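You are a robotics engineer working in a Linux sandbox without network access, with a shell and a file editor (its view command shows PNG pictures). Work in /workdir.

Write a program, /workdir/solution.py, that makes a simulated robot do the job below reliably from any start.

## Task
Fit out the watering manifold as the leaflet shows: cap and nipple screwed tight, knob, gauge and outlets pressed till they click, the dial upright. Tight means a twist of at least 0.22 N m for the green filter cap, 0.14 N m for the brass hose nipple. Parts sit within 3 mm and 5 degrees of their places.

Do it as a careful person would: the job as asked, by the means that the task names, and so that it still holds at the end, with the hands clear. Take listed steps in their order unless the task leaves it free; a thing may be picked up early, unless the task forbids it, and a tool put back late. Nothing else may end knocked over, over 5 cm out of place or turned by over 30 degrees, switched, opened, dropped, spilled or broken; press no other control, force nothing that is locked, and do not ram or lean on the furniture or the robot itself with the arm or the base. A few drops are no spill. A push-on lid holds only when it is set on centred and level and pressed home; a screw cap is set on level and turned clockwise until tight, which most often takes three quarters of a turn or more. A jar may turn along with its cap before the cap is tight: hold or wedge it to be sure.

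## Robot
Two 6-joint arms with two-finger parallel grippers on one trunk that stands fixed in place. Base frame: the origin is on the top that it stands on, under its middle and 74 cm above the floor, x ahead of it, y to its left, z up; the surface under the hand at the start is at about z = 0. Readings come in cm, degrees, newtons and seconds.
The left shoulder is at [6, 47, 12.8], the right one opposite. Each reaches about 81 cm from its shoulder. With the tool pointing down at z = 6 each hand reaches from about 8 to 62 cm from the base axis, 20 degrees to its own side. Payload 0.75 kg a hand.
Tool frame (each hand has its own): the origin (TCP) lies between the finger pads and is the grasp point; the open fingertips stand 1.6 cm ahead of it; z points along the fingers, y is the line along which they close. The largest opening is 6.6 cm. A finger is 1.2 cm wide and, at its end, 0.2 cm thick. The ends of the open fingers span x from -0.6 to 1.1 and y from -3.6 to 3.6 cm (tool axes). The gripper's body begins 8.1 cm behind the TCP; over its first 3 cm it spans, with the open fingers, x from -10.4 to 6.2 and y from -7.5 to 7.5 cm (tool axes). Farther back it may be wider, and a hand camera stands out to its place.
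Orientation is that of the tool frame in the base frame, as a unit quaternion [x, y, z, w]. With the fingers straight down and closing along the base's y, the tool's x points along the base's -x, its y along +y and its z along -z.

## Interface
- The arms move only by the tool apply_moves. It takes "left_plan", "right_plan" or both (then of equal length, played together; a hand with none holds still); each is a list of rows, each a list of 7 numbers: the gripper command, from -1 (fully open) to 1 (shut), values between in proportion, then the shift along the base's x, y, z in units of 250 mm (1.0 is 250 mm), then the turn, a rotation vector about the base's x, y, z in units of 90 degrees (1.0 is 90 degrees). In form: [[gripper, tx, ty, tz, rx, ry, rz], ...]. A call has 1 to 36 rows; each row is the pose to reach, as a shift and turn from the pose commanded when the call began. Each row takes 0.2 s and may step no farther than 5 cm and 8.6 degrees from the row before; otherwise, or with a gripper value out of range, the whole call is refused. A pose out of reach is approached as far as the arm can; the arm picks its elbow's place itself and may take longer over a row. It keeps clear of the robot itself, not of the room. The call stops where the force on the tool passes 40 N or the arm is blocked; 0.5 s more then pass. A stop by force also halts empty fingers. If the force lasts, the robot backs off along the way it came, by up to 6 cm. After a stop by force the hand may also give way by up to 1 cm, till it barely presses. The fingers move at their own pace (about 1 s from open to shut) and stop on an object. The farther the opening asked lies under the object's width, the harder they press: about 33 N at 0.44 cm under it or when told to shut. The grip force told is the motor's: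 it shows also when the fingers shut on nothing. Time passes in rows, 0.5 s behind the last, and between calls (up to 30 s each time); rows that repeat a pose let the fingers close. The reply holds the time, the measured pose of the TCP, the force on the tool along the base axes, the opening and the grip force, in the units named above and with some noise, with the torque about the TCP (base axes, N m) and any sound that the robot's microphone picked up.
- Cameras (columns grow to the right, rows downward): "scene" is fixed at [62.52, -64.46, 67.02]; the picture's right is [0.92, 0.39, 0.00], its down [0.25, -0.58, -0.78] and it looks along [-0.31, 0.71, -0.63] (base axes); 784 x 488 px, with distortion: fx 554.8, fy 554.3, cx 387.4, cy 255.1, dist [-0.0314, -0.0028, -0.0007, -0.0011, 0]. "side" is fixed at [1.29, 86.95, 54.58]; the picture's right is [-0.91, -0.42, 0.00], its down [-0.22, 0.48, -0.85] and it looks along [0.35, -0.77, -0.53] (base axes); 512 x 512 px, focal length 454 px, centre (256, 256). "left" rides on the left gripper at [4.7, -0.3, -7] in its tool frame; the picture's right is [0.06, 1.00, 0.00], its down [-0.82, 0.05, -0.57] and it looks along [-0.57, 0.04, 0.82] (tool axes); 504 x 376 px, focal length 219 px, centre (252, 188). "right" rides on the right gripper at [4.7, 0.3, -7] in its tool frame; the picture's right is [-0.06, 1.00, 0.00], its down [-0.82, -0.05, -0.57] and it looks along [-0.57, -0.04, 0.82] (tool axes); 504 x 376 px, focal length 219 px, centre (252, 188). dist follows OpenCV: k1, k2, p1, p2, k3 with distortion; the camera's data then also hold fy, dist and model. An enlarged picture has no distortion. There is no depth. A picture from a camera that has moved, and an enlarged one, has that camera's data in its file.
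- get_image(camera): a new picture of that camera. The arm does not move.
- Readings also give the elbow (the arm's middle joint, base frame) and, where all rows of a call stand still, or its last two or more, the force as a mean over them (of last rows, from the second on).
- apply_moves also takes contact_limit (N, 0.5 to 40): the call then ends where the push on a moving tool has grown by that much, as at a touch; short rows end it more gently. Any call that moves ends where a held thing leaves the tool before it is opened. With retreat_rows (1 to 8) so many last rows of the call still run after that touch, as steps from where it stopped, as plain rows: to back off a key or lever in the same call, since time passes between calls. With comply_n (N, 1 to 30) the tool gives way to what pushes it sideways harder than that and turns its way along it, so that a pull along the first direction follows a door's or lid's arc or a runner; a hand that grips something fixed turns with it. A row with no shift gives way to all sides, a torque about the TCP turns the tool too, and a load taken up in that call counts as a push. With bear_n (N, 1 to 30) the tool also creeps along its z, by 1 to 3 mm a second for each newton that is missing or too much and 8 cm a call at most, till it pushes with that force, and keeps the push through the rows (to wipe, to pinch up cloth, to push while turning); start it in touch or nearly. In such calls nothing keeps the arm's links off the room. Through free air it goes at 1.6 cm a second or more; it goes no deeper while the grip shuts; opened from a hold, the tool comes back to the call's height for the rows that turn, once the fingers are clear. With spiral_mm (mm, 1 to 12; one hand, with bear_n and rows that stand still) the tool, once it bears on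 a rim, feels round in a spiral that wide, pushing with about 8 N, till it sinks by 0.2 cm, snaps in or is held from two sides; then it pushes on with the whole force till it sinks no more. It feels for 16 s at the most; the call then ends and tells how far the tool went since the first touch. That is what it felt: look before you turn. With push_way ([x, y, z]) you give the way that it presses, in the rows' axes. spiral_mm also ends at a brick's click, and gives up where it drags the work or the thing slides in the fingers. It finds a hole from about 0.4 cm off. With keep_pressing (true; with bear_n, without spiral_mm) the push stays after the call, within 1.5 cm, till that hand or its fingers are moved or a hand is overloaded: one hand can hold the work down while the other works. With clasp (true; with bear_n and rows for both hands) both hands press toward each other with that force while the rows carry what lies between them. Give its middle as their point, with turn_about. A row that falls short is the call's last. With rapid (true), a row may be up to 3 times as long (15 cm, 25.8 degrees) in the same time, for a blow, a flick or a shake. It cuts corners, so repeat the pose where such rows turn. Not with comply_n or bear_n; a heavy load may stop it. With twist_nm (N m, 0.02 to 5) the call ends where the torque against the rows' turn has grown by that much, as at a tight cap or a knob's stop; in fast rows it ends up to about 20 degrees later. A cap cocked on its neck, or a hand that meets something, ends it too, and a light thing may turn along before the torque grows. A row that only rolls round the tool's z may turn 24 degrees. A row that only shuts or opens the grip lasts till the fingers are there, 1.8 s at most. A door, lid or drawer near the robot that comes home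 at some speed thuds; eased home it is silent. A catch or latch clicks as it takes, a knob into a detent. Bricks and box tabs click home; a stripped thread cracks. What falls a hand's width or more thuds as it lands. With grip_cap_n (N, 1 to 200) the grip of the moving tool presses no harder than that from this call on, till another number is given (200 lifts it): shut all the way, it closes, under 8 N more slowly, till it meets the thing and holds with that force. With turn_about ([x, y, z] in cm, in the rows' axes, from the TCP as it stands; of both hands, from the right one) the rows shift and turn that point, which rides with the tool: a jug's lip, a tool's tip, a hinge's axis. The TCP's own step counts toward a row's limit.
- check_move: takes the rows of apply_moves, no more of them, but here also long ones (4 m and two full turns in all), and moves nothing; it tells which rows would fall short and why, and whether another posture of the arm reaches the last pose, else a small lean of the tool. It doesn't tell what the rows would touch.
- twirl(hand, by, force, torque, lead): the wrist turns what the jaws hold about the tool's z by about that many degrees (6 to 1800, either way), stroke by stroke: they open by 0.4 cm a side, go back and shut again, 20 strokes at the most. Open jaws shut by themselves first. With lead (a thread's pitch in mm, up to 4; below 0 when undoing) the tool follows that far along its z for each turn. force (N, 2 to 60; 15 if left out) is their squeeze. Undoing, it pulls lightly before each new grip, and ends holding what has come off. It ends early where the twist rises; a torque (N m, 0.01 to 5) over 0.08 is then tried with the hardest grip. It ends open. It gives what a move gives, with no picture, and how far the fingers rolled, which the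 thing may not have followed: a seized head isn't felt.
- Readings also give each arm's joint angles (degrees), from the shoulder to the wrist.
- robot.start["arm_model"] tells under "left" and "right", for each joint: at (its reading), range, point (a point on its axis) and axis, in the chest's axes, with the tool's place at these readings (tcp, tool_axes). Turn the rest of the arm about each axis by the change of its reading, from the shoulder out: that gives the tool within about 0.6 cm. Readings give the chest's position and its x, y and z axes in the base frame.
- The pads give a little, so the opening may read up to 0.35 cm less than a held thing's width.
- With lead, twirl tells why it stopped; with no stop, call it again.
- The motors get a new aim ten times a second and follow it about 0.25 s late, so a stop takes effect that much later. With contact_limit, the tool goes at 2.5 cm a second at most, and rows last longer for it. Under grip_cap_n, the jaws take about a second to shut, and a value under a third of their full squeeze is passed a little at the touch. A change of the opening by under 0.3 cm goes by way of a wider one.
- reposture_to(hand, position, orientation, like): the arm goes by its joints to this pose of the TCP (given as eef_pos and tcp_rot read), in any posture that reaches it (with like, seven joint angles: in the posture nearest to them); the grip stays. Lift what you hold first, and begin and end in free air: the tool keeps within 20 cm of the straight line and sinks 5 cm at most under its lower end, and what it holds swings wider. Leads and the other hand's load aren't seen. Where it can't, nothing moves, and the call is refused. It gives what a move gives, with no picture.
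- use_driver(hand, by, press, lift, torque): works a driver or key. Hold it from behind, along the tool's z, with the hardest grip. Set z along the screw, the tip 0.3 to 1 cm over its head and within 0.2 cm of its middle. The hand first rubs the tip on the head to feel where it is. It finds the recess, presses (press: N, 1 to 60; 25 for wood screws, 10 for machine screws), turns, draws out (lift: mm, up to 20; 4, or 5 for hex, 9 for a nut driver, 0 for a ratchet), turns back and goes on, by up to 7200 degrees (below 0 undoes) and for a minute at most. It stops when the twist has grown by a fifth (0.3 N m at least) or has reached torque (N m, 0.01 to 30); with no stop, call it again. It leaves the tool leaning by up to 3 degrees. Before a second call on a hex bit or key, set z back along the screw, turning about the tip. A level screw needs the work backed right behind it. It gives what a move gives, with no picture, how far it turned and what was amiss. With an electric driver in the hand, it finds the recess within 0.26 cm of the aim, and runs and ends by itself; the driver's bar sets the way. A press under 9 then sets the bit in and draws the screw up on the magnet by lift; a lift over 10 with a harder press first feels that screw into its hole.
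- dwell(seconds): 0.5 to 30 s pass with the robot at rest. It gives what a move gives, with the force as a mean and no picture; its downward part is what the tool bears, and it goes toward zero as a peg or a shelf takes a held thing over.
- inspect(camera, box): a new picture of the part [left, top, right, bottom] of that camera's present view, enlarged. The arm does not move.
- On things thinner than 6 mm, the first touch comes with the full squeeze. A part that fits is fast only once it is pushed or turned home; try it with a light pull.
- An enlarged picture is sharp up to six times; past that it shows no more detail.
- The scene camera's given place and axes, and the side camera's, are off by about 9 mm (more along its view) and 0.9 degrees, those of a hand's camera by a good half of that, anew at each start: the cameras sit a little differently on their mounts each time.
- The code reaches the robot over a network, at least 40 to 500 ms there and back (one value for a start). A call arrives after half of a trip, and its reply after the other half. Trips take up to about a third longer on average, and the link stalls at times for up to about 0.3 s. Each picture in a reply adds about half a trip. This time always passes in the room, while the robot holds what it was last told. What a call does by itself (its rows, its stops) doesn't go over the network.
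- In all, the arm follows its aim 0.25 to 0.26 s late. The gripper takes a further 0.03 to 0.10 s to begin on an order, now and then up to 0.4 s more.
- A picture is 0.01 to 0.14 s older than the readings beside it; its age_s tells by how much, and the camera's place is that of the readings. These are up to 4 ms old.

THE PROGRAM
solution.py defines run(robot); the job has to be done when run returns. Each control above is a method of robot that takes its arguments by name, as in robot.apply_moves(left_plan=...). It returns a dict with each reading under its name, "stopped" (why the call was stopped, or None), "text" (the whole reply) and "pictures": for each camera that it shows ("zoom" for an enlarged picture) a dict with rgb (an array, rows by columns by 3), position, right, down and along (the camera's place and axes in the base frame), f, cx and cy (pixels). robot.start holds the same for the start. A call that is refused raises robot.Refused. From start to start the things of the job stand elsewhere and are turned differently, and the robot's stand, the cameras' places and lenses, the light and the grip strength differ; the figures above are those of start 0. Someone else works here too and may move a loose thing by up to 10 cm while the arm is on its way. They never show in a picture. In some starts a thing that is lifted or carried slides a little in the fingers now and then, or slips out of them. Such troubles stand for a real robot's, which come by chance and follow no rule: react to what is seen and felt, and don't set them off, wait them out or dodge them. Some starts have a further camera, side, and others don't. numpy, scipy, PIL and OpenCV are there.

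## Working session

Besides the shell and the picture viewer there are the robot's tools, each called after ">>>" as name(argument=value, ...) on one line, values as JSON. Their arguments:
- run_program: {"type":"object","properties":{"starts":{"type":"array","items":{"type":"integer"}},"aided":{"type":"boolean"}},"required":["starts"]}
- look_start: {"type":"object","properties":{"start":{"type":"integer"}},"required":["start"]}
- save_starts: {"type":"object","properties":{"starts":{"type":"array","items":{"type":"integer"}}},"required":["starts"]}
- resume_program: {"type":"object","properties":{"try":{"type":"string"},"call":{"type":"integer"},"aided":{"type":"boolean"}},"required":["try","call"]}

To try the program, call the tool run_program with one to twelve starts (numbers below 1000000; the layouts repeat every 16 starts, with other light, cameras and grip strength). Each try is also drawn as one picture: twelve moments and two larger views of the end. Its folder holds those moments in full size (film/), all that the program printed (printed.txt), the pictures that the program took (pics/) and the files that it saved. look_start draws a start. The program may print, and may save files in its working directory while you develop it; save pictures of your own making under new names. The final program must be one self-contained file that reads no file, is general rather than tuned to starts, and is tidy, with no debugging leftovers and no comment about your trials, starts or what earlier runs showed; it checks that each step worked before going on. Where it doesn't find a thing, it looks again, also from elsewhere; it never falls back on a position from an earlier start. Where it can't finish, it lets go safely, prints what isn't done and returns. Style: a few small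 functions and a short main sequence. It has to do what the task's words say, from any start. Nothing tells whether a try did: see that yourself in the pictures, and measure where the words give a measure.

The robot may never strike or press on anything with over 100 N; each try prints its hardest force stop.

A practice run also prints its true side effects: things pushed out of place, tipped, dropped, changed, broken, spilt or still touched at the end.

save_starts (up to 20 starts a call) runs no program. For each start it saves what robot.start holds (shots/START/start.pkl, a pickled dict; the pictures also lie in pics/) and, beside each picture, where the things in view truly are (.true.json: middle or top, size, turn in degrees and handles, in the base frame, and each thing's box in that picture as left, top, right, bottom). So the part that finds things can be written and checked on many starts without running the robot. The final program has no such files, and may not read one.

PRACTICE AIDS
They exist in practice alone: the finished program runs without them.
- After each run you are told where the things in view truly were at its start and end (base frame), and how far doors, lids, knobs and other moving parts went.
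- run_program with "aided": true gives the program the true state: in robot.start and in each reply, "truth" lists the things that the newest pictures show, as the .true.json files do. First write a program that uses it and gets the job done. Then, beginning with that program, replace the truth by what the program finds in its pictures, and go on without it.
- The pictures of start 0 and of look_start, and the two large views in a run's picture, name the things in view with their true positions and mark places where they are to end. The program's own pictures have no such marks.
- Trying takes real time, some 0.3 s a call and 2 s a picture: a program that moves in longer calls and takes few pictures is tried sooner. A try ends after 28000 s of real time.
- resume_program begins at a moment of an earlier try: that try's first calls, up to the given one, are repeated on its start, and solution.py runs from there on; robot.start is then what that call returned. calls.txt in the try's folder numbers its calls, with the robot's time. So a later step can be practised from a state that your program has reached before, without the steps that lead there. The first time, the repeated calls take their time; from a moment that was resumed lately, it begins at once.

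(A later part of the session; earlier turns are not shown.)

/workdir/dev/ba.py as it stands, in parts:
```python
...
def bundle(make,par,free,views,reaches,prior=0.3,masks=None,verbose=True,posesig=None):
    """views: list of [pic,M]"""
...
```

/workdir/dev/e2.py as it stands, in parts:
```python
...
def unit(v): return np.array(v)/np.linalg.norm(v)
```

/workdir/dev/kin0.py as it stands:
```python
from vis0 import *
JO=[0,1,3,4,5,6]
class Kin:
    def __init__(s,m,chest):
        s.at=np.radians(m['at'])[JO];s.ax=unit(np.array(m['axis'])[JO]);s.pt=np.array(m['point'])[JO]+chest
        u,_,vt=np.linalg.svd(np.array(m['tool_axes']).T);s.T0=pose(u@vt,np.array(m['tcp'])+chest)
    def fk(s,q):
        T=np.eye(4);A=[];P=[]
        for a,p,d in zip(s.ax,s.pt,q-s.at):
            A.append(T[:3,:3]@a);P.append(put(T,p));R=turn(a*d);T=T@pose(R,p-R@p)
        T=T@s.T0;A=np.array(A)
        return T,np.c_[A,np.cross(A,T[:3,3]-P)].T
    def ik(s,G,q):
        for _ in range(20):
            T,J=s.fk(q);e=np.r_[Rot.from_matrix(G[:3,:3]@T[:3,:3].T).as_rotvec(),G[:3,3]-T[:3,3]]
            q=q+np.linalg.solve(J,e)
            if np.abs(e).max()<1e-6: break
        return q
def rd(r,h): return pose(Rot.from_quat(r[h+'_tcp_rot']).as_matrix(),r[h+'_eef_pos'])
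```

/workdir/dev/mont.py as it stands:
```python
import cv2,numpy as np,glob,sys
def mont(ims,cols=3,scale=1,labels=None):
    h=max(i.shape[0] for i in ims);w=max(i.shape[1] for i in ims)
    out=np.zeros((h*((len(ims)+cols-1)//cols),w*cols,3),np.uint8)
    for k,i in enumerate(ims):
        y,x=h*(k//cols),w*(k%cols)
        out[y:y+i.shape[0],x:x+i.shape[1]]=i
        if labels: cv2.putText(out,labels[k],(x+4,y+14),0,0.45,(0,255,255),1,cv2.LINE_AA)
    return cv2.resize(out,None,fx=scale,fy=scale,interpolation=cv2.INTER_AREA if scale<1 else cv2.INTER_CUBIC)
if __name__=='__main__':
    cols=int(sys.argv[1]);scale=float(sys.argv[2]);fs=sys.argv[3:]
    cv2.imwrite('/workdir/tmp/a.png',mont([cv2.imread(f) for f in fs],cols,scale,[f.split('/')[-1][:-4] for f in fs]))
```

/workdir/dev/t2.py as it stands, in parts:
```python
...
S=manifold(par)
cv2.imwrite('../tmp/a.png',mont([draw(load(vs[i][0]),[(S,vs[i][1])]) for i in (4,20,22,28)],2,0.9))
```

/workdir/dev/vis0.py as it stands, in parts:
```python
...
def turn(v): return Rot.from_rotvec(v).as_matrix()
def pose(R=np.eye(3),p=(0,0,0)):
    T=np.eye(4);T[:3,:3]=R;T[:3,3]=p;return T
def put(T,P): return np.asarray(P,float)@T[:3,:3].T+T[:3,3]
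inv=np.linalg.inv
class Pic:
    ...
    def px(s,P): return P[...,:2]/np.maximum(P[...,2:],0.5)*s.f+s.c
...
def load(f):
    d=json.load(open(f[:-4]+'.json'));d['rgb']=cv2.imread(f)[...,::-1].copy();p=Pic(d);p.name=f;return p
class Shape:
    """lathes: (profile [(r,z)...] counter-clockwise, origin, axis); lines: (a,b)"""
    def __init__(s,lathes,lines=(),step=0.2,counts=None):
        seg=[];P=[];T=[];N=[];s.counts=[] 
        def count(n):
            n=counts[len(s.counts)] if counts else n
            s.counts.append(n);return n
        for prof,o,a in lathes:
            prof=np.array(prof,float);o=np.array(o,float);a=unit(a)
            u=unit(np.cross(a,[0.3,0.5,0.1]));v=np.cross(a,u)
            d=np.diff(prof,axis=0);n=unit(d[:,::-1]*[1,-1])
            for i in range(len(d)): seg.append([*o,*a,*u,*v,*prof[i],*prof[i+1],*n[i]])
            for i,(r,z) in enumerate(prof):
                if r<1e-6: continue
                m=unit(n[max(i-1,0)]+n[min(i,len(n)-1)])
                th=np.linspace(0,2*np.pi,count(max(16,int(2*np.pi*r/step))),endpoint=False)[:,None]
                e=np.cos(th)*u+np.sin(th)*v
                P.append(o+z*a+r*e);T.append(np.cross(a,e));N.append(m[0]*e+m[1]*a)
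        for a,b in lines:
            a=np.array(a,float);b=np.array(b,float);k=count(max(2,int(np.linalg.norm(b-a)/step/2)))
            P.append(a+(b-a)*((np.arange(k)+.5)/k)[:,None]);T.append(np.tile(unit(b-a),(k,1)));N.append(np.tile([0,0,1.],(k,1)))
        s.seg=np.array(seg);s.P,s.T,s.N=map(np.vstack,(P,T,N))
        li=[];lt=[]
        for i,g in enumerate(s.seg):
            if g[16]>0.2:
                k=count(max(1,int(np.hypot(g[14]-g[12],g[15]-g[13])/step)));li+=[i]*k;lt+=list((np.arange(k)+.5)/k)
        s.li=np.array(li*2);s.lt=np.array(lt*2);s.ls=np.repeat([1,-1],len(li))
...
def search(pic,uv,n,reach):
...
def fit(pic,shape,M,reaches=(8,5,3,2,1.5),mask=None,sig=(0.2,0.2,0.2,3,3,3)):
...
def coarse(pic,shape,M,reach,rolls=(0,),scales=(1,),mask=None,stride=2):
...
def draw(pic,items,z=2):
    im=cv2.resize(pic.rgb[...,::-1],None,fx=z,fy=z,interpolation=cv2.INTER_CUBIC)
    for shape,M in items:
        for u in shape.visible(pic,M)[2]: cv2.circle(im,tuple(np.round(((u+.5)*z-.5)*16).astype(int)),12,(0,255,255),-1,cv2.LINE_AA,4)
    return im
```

```bash
cd /workdir/dev; export OMP_NUM_THREADS=1 OPENBLAS_NUM_THREADS=1; cat > parts0.py <<'EOF'
from ba import *
from mont import mont
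D={
'dripper':(dict(rs=.38,z1=1.1,rb=.95,z2=2.95,r3=.7,z3=3.15,rn=.22,z4=3.6,r4=.33,r5=.2,c=.12,rb2=.95),lambda g:[(0,0),(g.rs,0),(g.rs,g.z1),(g.rb-g.c,g.z1),(g.rb,g.z1+g.c),(g.rb,g.z2),(g.r3,g.z3),(g.rn,g.z3+.05),(g.rn,g.z4),(g.r4,g.z4),(g.r5,4.1),(0,4.1)],['rb']),
'plug':(dict(rs=.38,z1=1.2,rb=.8,z2=2.9,r3=.7),lambda g:[(0,0),(g.rs,0),(g.rs,g.z1),(g.rb,g.z1),(g.rb,g.z2),(g.r3,3.0),(0,3.0)],['rb']),
'mister':(dict(z1=1.2,rb=.75,z2=1.8,rm=.6,z3=5.0,rh=.8,z4=6.3,r5=.6,z5=6.5,rt=.4,z6=6.9,r7=.2),lambda g:[(0,0),(.38,0),(.38,g.z1),(g.rb,g.z1),(g.rb,g.z2),(g.rm,g.z2+.1),(g.rm,g.z3-.1),(g.rh,g.z3),(g.rh,g.z4),(g.r5,g.z5),(g.rt,g.z5),(g.rt,g.z6),(g.r7,7.1),(0,7.1)],['z1']),
'knob':(dict(rs=.36,z1=1.1,rh=.75,z2=1.6,rb=1.42,z3=3.1,r4=1.25),lambda g:[(0,0),(g.rs,0),(g.rs,g.z1),(g.rh,g.z1),(g.rh,g.z2),(g.rb,g.z2),(g.rb,g.z3),(g.r4,3.3),(0,3.3)],[]),
'gauge':(dict(z2=2.0,rb=2.0,z3=3.7,r4=1.85,rd=1.75),lambda g:[(0,0),(.38,0),(.38,1.2),(.6,1.2),(.6,g.z2),(g.rb,g.z2),(g.rb,g.z3),(g.r4,3.9),(g.rd,3.9),(0,3.9)],['rb']),
'nipple':(dict(ri=1.05,rb=1.42,z1=1.8,r2=1.1,z2=2.1,rn=.6,z3=3.6,r3=.66,rt=.55,rh=.4),lambda g:[(0,1.6),(g.ri,1.6),(g.ri,0),(g.rb,0),(g.rb,g.z1),(g.r2,g.z2),(g.rn,g.z2),(g.r3,g.z3),(g.rt,4.2),(g.rh,4.2),(g.rh,2.5)],[]),
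'cap':(dict(ri=1.8,rb=2.3,z1=3.8,r2=2.15),lambda g:[(0,3.6),(g.ri,3.6),(g.ri,0),(g.rb,0),(g.rb,g.z1),(g.r2,4),(0,4)],[]),
'screen':(dict(ri=.95,rb=1.2,h=5.8),lambda g:[(g.ri,0),(g.rb,0),(g.rb,g.h),(g.ri,g.h),(g.ri,0)],['h']),
'ring':(dict(ri=1.7,rb=2.3,h=.5,c=.08),lambda g:[(g.ri,g.c),(g.ri+g.c,0),(g.rb-g.c,0),(g.rb,g.c),(g.rb,g.h-g.c),(g.rb-g.c,g.h),(g.ri+g.c,g.h),(g.ri,g.h-g.c),(g.ri,g.c)],['rb']),
}
def maker(k): return lambda par,counts=None:Shape([(D[k][1](type('g',(),par)),(0,0,0),(0,0,1))],(),0.1,counts)
V={'gauge':[(0,49,22.3,39.6),(0,53,22.3,39.6),(2,32,44.9,13.7),(2,37,44.9,13.7),(13,30,18.8,37.7)],
'knob':[(0,59,25.1,47.2),(0,64,25.1,47.2),(2,22,58.8,43.9),(2,26,58.8,43.9),(10,21,16.3,15.1),(10,26,16.3,15.1)],
'screen':[(0,70,55.2,41.6),(0,74,55.2,41.6),(13,35,22.3,16),(13,40,22.3,16)],
'nipple':[(0,80,45.3,30.2),(0,85,45.3,30.2),(13,40,28.6,12.2)],
'cap':[(0,91,49.6,22.1),(0,95,49.6,22.1),(2,43,21.2,18.5),(2,48,21.2,18.5)],
'ring':[(0,101,46.7,6.3),(0,106,46.7,6.3),(2,54,31.3,54.3)],
'dripper':[(0,124,17.1,-5.9),(0,128,17.1,-5.9),(2,65,24,-13),(2,70,24,-13)],
'plug':[(2,76,24.6,-7.2),(2,81,24.6,-7.2),(2,70,24.6,-7.2)],
'mister':[(0,135,37.2,-25.4,.6),(0,139,37.2,-25.4,.6),(0,139,42.6,-20,.6)]}
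if __name__=='__main__':
    ims=[]
    for k in D:
        par=D[k][0];mk=maker(k);S=mk(par);views=[]
        for st,n,*c in V[k]:
            p=load(f'../runs/006_start{st}/pics/{n:03d}_zoom.png');M=inv(p.T)@pose(p=(c+[0])[:3])
            M=coarse(p,S,M,70 if k!='mister' else 40,scales=(.88,.92,.96,1,1.04,1.08,1.12))
            M,q=fit(p,S,M,(10,8,6,4),sig=(.03,.03,.001,3,3,3));views.append([p,M])
        free=[a for a in par if a not in D[k][2]]
        par,tot=bundle(mk,par,free,views,[5,4,4,3,3,2,2,2,1.5,1.5,1,1],verbose=False)
        print(k,[(round(float(r),2),round(float(z),2)) for r,z in D[k][1](type('g',(),par))],tot.round(2))
        for p,M in views[:4] if k in('knob',) else views[:3]:
            im=draw(p,[(mk(par),M)]);c=(p.px(put(M,[0,0,D[k][1](type('g',(),par))[-3][1]/2]))*2).astype(int);c=np.clip(c,200,[808,552]);ims.append(im[c[1]-200:c[1]+200,c[0]-160:c[0]+160])
    cv2.imwrite('../tmp/a.png',mont(ims,7,.9))
EOF
python3 parts0.py
```

```text
Traceback (most recent call last):
  File "/workdir/dev/parts0.py", line 33, in <module>
    par,tot=bundle(mk,par,free,views,[5,4,4,3,3,2,2,2,1.5,1.5,1,1],verbose=False)
            ~~~~~~^^^^^^^^^^^^^^^^^^^^^^^^^^^^^^^^^^^^^^^^^^^^^^^^^^^^^^^^^^^^^^^
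  File "/workdir/dev/ba.py", line 6, in bundle
    S=make(par);Sd=[make({**par,k:par[k]+1e-3},S.counts) for k in free]
                    ~~~~^^^^^^^^^^^^^^^^^^^^^^^^^^^^^^^^
  File "/workdir/dev/parts0.py", line 14, in <lambda>
    def maker(k): return lambda par,counts=None:Shape([(D[k][1](type('g',(),par)),(0,0,0),(0,0,1))],(),0.1,counts)
                                                ~~~~~^^^^^^^^^^^^^^^^^^^^^^^^^^^^^^^^^^^^^^^^^^^^^^^^^^^^^^^^^^^^^
  File "/workdir/dev/vis0.py", line 47, in __init__
    k=count(max(1,int(np.hypot(g[14]-g[12],g[15]-g[13])/step)));li+=[i]*k;lt+=list((np.arange(k)+.5)/k)
  File "/workdir/dev/vis0.py", line 27, in count
    n=counts[len(s.counts)] if counts else n
      ~~~~~~^^^^^^^^^^^^^^^
IndexError: list index out of range
```

View /workdir/tmp/a.png

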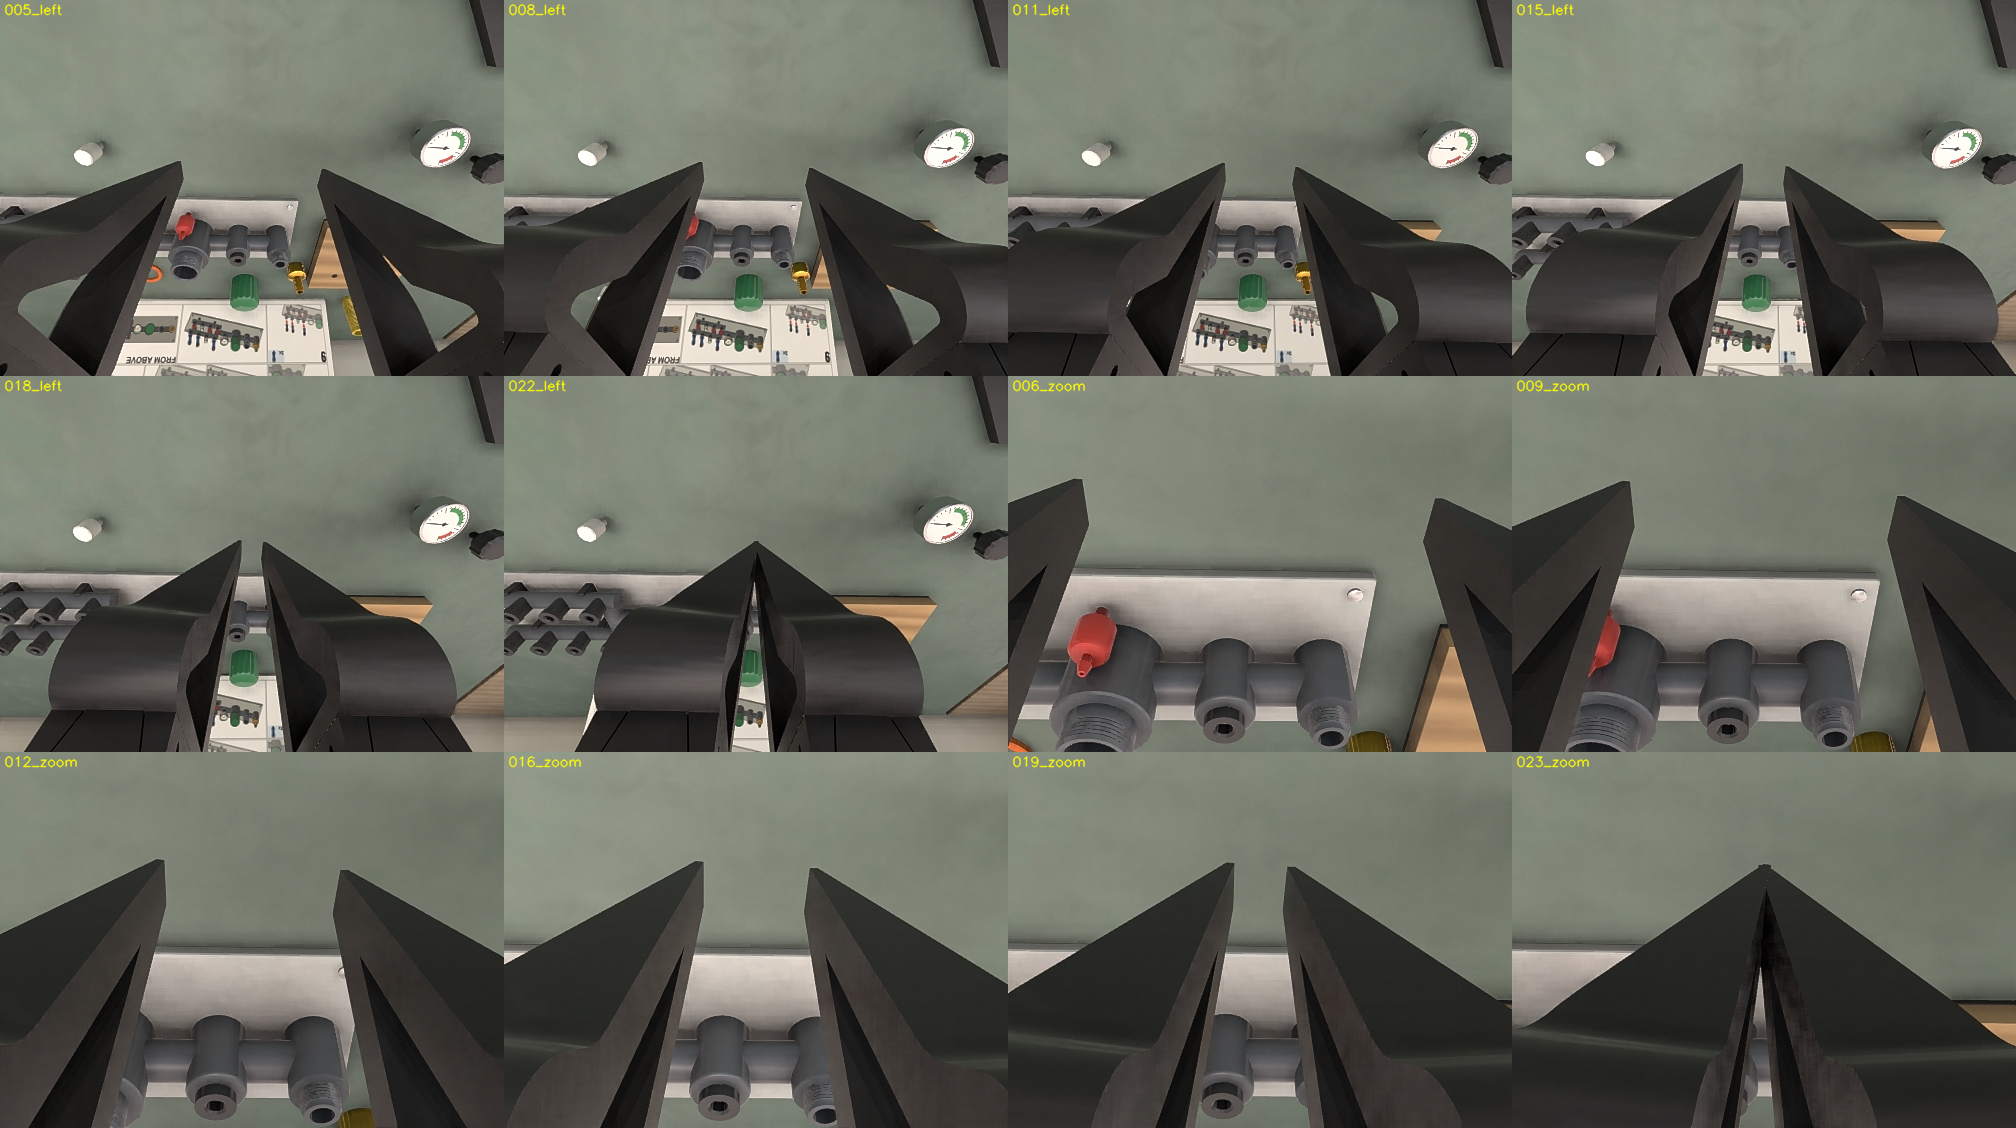

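```bash
cd /workdir/dev; export OMP_NUM_THREADS=1 OPENBLAS_NUM_THREADS=1; python3 - <<'EOF'
s=open('vis0.py').read()
s=s.replace("""            if g[16]>0.2:
                k=count(max(1,int(np.hypot(g[14]-g[12],g[15]-g[13])/step)));li""","""            if 1:
                k=count(max(1,int(np.hypot(g[14]-g[12],g[15]-g[13])/step))*int(g[16]>0.2));li""").replace("(np.arange(k)+.5)/k)\n        s.li","(np.arange(k)+.5)/max(k,1))\n        s.li")
open('vis0.py','w').write(s)
EOF
python3 parts0.py
```

```text
dripper [(0.0, 0.0), (0.38, 0.0), (0.38, 1.13), (0.95, 1.13), (0.95, 1.13), (0.95, 2.74), (0.81, 2.98), (0.24, 3.03), (0.24, 3.58), (0.31, 3.58), (0.2, 4.1), (0.0, 4.1)] [0.82 0.78 0.76 0.8 ]
plug [(0.0, 0.0), (0.34, 0.0), (0.34, 1.24), (0.8, 1.24), (0.8, 2.99), (0.8, 3.0), (0.0, 3.0)] [0.93 0.23 0.81]
mister [(0.0, 0.0), (0.38, 0.0), (0.38, 1.2), (0.77, 1.2), (0.77, 1.76), (0.59, 1.86), (0.59, 4.93), (0.77, 5.03), (0.77, 6.41), (0.42, 6.52), (0.42, 6.52), (0.42, 6.94), (0.29, 7.1), (0.0, 7.1)] [0.53 0.67 0.55]
knob [(0.0, 0.0), (0.39, 0.0), (0.39, 1.11), (0.92, 1.11), (0.92, 1.72), (1.54, 1.72), (1.54, 3.06), (1.32, 3.3), (0.0, 3.3)] [0.31 0.43 0.29 0.58 0.25 0.39]
gauge [(0.0, 0.0), (0.38, 0.0), (0.38, 1.2), (0.6, 1.2), (0.6, 2.0), (2.0, 2.0), (2.0, 3.74), (1.91, 3.9), (1.82, 3.9), (0.0, 3.9)] [0.4  0.49 0.54 0.38 0.64]
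nipple [(0.0, 1.6), (1.05, 1.6), (1.05, 0.0), (1.43, 0.0), (1.43, 1.69), (1.16, 1.96), (0.61, 1.96), (0.64, 3.54), (0.58, 4.2), (0.44, 4.2), (0.44, 2.5)] [0.54 0.48 0.62]
cap [(0.0, 3.6), (1.8, 3.6), (1.8, 0.0), (2.35, 0.0), (2.35, 3.76), (2.24, 4.0), (0.0, 4.0)] [0.57 0.7  0.57 0.63]
screen [(1.0, 0.0), (1.23, 0.0), (1.23, 5.8), (1.0, 5.8), (1.0, 0.0)] [0.74 0.58 0.79 0.3 ]
ring [(1.7, 0.1), (1.8, 0.0), (2.2, 0.0), (2.3, 0.1), (2.3, 0.38), (2.2, 0.48), (1.8, 0.48), (1.7, 0.38), (1.7, 0.1)] [0.86 0.78 0.81]
```

View /workdir/tmp/a.png

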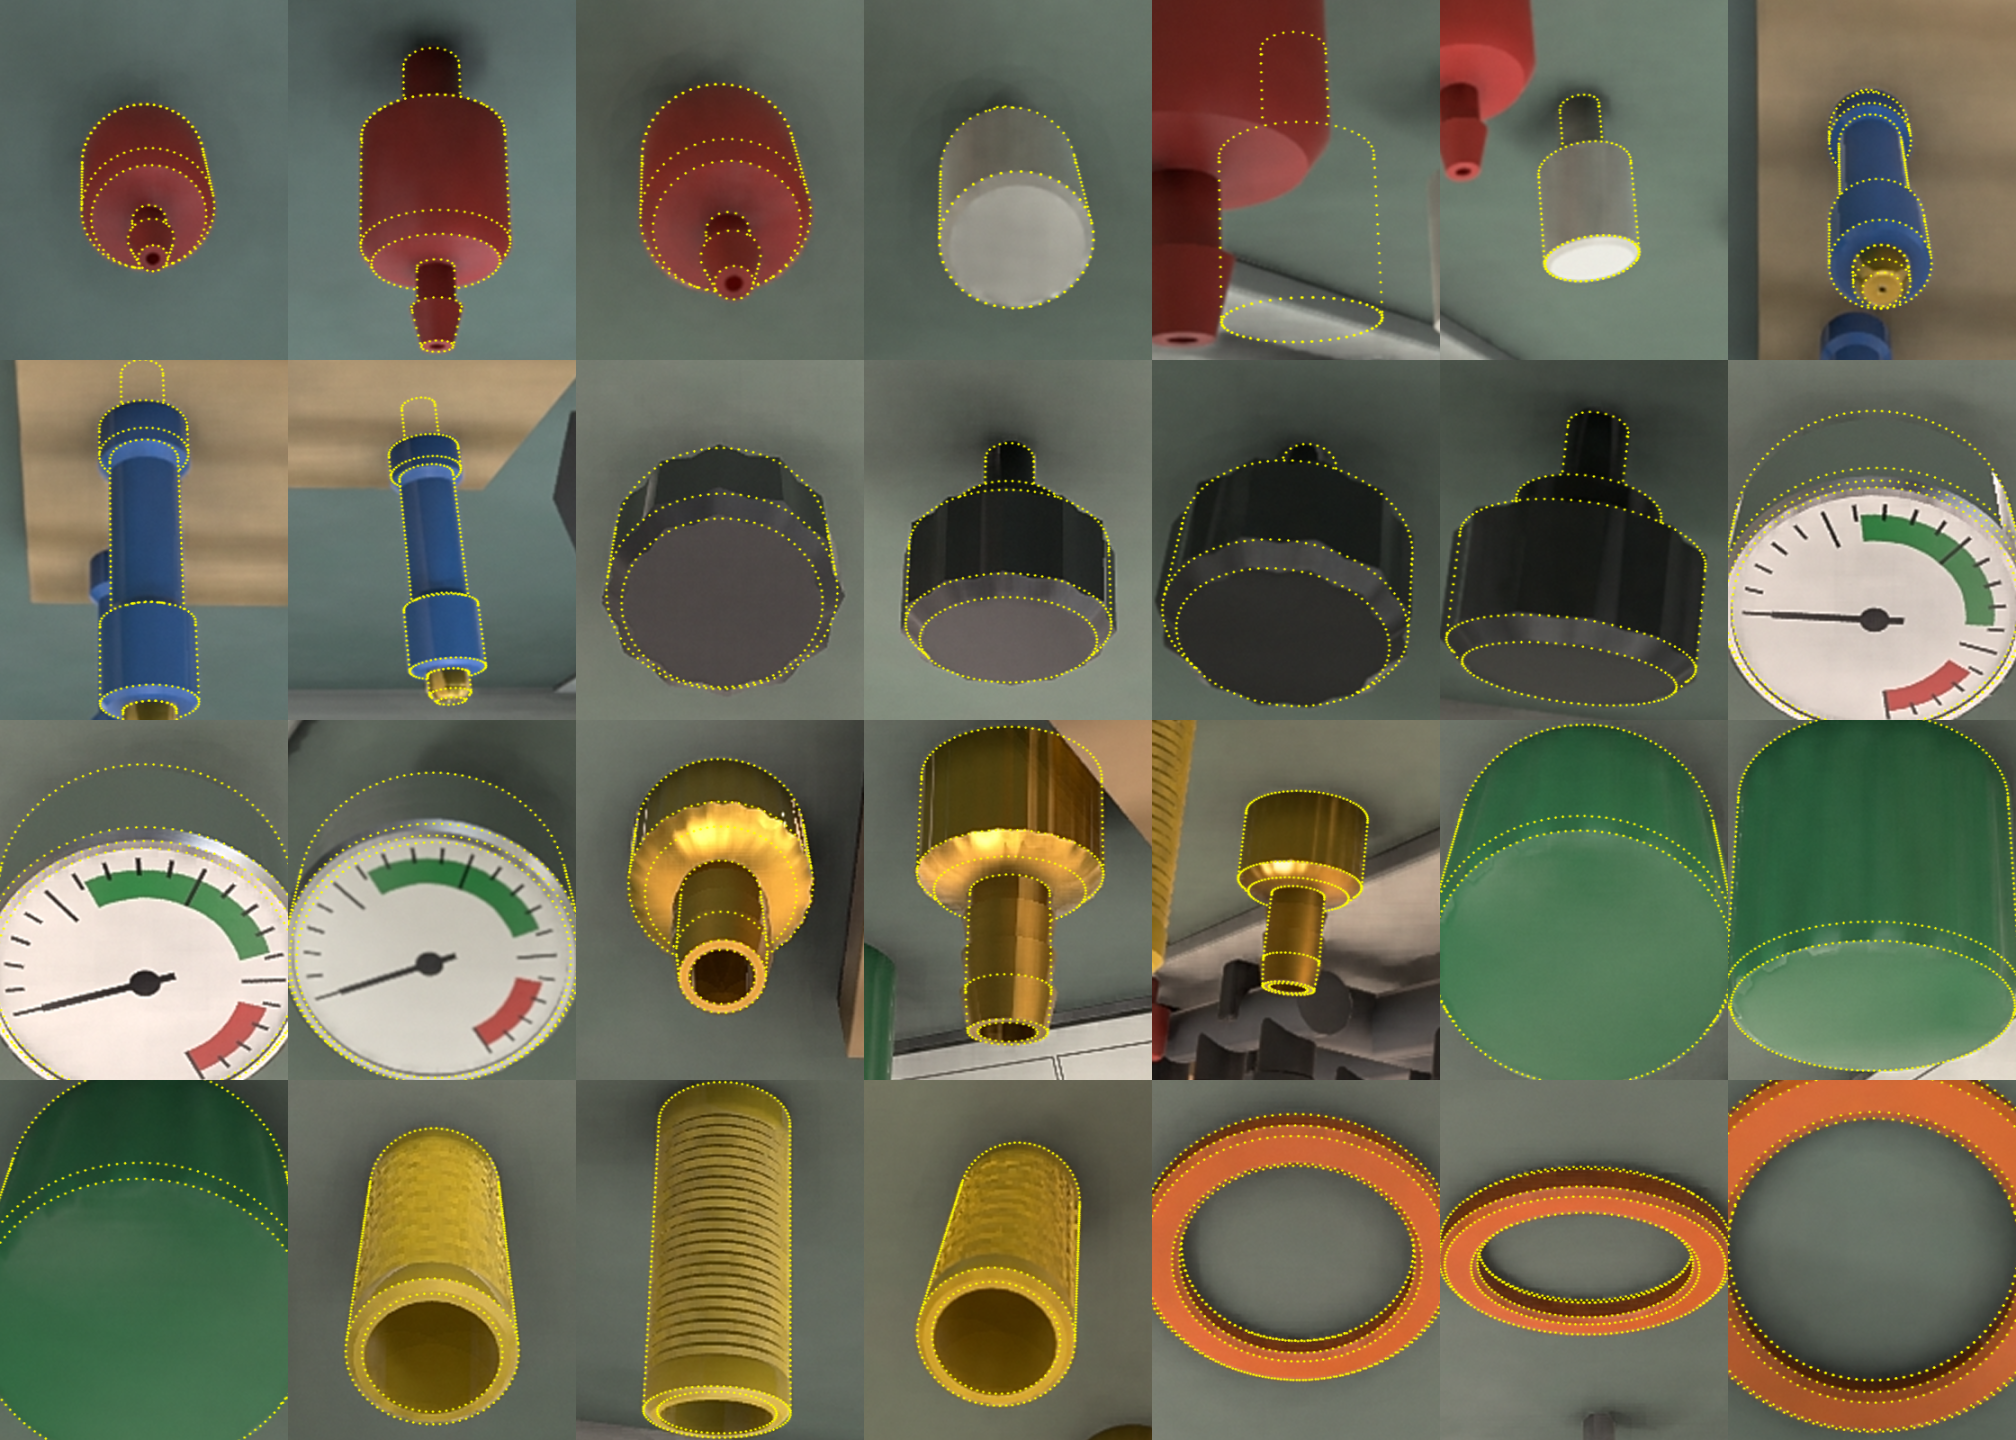

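```bash
cd /workdir/dev; export OMP_NUM_THREADS=1 OPENBLAS_NUM_THREADS=1; cat > fing.py <<'EOF'
from kin0 import *
from mont import mont
from scipy.optimize import least_squares
np.set_printoptions(precision=3,suppress=True,linewidth=200)
X={}
for h in('left','right'):
    Xs=[]
    for i in range(16):
        s=pickle.load(open(f'../shots/{i}/start.pkl','rb'));Xs.append(inv(rd(s,h))@Pic(s['pictures'][h]).T)
    m=np.mean(Xs,0);u,_,vt=np.linalg.svd(m[:3,:3]);X[h]=pose(u@vt,m[:3,3]);print(h,X[h],np.std(Xs,0).max(),np.degrees(Rot.from_matrix(X[h][:3,:3]).as_rotvec()))
# par: xa,za,dy2,xc,dyc,xb,zb,xd,dyd,dya
par=np.array([0.3,1.6,.12,1.0,2.4,-.6,1.6,-1.2,0.1,0.])
def lines(p,w):
    xa,za,dy2,xc,dyc,xb,zb,xd,dyd,dya=p;L=[]
    for s in(-1,1):
        f=lambda x,y,z:np.array([x,s*(w/2+y),z])
        A,A2,C,B,D=f(xa,dya,za),f(xa,dy2,za),f(xc,dyc,-3.2),f(xb,dya,zb),f(xd,dyd,-5)
        L+=[(A2,C),(A,B),(B,D)]
    return L
dummy=[([(0,0),(.01,0),(.01,.01)],(0,0,-100),(0,0,1))]
def shape(p,w): return Shape(dummy,lines(p,w),0.03)
views=[]
for i in range(16):
    s=pickle.load(open(f'../shots/{i}/start.pkl','rb'))
    for h in('left','right'): views.append([Pic(s['pictures'][h]),s[h+'_width'],h,(i,h)])
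fs=sorted(glob.glob('../runs/006_start0/pics/*.png'))[4:28]
for k,f in enumerate(fs):
    h='left' if k<12 else 'right';w=[6.6,4.99,3.28,1.99,.99,0][(k%12)//2]
    if w>0: views.append([load(f),w,h,(0,h)])
cams={}
for p,w,h,key in views:
    if key not in cams:
        S=shape(par,w);M=coarse(p,S,inv(X[h]),36,scales=(.88,.94,1,1.06,1.12));M,q=fit(p,S,M,(10,8,6),sig=(.01,.01,.01,.5,.5,.5));cams[key]=M
keys=list(cams)
def camM(x,key): return inv(X[key[1]]@pose(turn(x[:3]),x[3:]))
xs=[]
for k in keys:
    D=inv(X[k[1]])@inv(cams[k]);xs.append(np.r_[Rot.from_matrix(D[:3,:3]).as_rotvec(),D[:3,3]])
x=np.r_[par,np.ravel(xs)];n=len(par)
for reach in(10,6,4,2,1.5):
    obs=[]
    for p,w,h,key in views:
        M=camM(x[n+6*keys.index(key):][:6],key);o=[]
        for a,b in lines(x[:n],w):
            P=a+(b-a)*np.linspace(.1,.9,12)[:,None];uv=p.px(put(M,P));nn=np.tile(unit(uv[-1]-uv[0])[::-1]*[1,-1],(12,1))
            off,wt=search(p,uv,nn,reach*(p.f/219)**.7);ok=(wt>.5)&(uv>4).all(1)&(uv<[500,372]).all(1);o.append((uv+off[:,None]*nn)[ok])
        obs.append(o)
    def res(x):
        R=[];Ms={k:camM(x[n+6*i:][:6],k) for i,k in enumerate(keys)}
        for (p,w,h,key),o in zip(views,obs):
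            U=p.px(put(Ms[key],np.array(lines(x[:n],w))))
            for (a,b),u in zip(U,o): R.append((u-a)@(unit(b-a)[::-1]*[1,-1]))
        return np.r_[np.concatenate(R),(x[n:].reshape(-1,6)/[.006,.006,.006,.3,.3,.3]).ravel()*.4,(x[:n]-par)*.3]
    r=least_squares(res,x,loss='soft_l1',f_scale=.5,max_nfev=6,x_scale=np.r_[np.ones(n)*.1,np.tile([.01]*3+[.1]*3,len(keys))]);x=r.x
    print(reach,np.median(np.abs(r.fun)),x[:n])
c=x[n:].reshape(-1,6)*[57.3,57.3,57.3,1,1,1];print(c.mean(0),c.std(0),np.abs(c).max(0));print(c[:6])
pickle.dump((X,x[:n],{k:camM(x[n+6*i:][:6],k) for i,k in enumerate(keys)}),open('../tmp/fing.pkl','wb'))
cv2.imwrite('../tmp/a.png',mont([draw(p,[(shape(x[:n],w),camM(x[n+6*keys.index(key):][:6],key))],1) for p,w,h,key in [views[i] for i in (2,3,9,30,33,39)]],3))
EOF
time python3 fing.py
```

```text
left [[ 0.06  -0.817 -0.574  4.709]
 [ 0.998  0.049  0.035 -0.264]
 [-0.    -0.575  0.818 -6.93 ]
 [ 0.     0.     0.     1.   ]] 0.08781435162063093 [-28.077 -26.409  83.618]
right [[-0.061 -0.817 -0.573  4.713]
 [ 0.998 -0.049 -0.035  0.297]
 [ 0.    -0.575  0.818 -6.954]
 [ 0.     0.     0.     1.   ]] 0.047603694132500825 [-26.817 -28.533  90.25 ]
10 1.147890781194544 [ 0.259  1.54   0.256  1.151  2.269 -0.668  1.497 -1.519  0.282  0.039]
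6 0.8434429095439161 [ 0.257  1.542  0.255  1.152  2.269 -0.669  1.499 -1.52   0.282  0.014]
4 0.5776415639326447 [ 0.305  1.461  0.29   1.198  2.225 -0.651  1.437 -1.731  0.421 -0.01 ]
2 0.38044431474769186 [ 0.331  1.48   0.229  1.221  2.193 -0.666  1.468 -1.715  0.412  0.001]
1.5 0.2755200022736704 [ 0.465  1.525  0.197  1.326  2.184 -0.533  1.528 -1.69   0.414  0.001]
[-1.727  0.015 -0.142 -0.001  0.106  0.05 ] [2.539 2.358 0.877 0.41  0.364 0.665] [6.332 4.923 1.931 0.909 0.857 1.556]
[[ 1.478  0.189  0.058 -0.034 -0.044 -0.913]
 [ 1.203 -0.619 -0.224 -0.566  0.368 -0.499]
 [-1.65   3.494 -0.37  -0.557  0.222  0.958]
 [ 0.778 -1.124 -0.658  0.247  0.275 -0.642]
 [-0.222 -3.154 -1.112  0.274  0.15   0.088]
 [-5.172  1.176  0.426 -0.413  0.061  0.025]]
real	1m17.966s
user	1m11.632s
sys	0m1.914s
```

```bash
cd /workdir; ls; ls dev runs; wc -l dev/*.py
```

```text
dev
pics
runs
shots
solution.py
start0
tmp
dev:
__pycache__
ba.py
base0.py
e1.py
e2.py
e3.py
fing.py
kin0.py
man.py
mont.py
parts0.py
t1.py
t2.py
t3.py
vis0.py

runs:
002_start0
003_start0
004_start0
005_start0
005_start1
005_start2
006_start0
006_start10
006_start13
006_start2
007_start0
007_start13
007_start2
   26 dev/ba.py
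   36 dev/base0.py
   13 dev/e1.py
   53 dev/e2.py
   31 dev/e3.py
   58 dev/fing.py
   19 dev/kin0.py
   17 dev/man.py
   12 dev/mont.py
   37 dev/parts0.py
   22 dev/t1.py
    5 dev/t2.py
   12 dev/t3.py
  141 dev/vis0.py
  482 total
```

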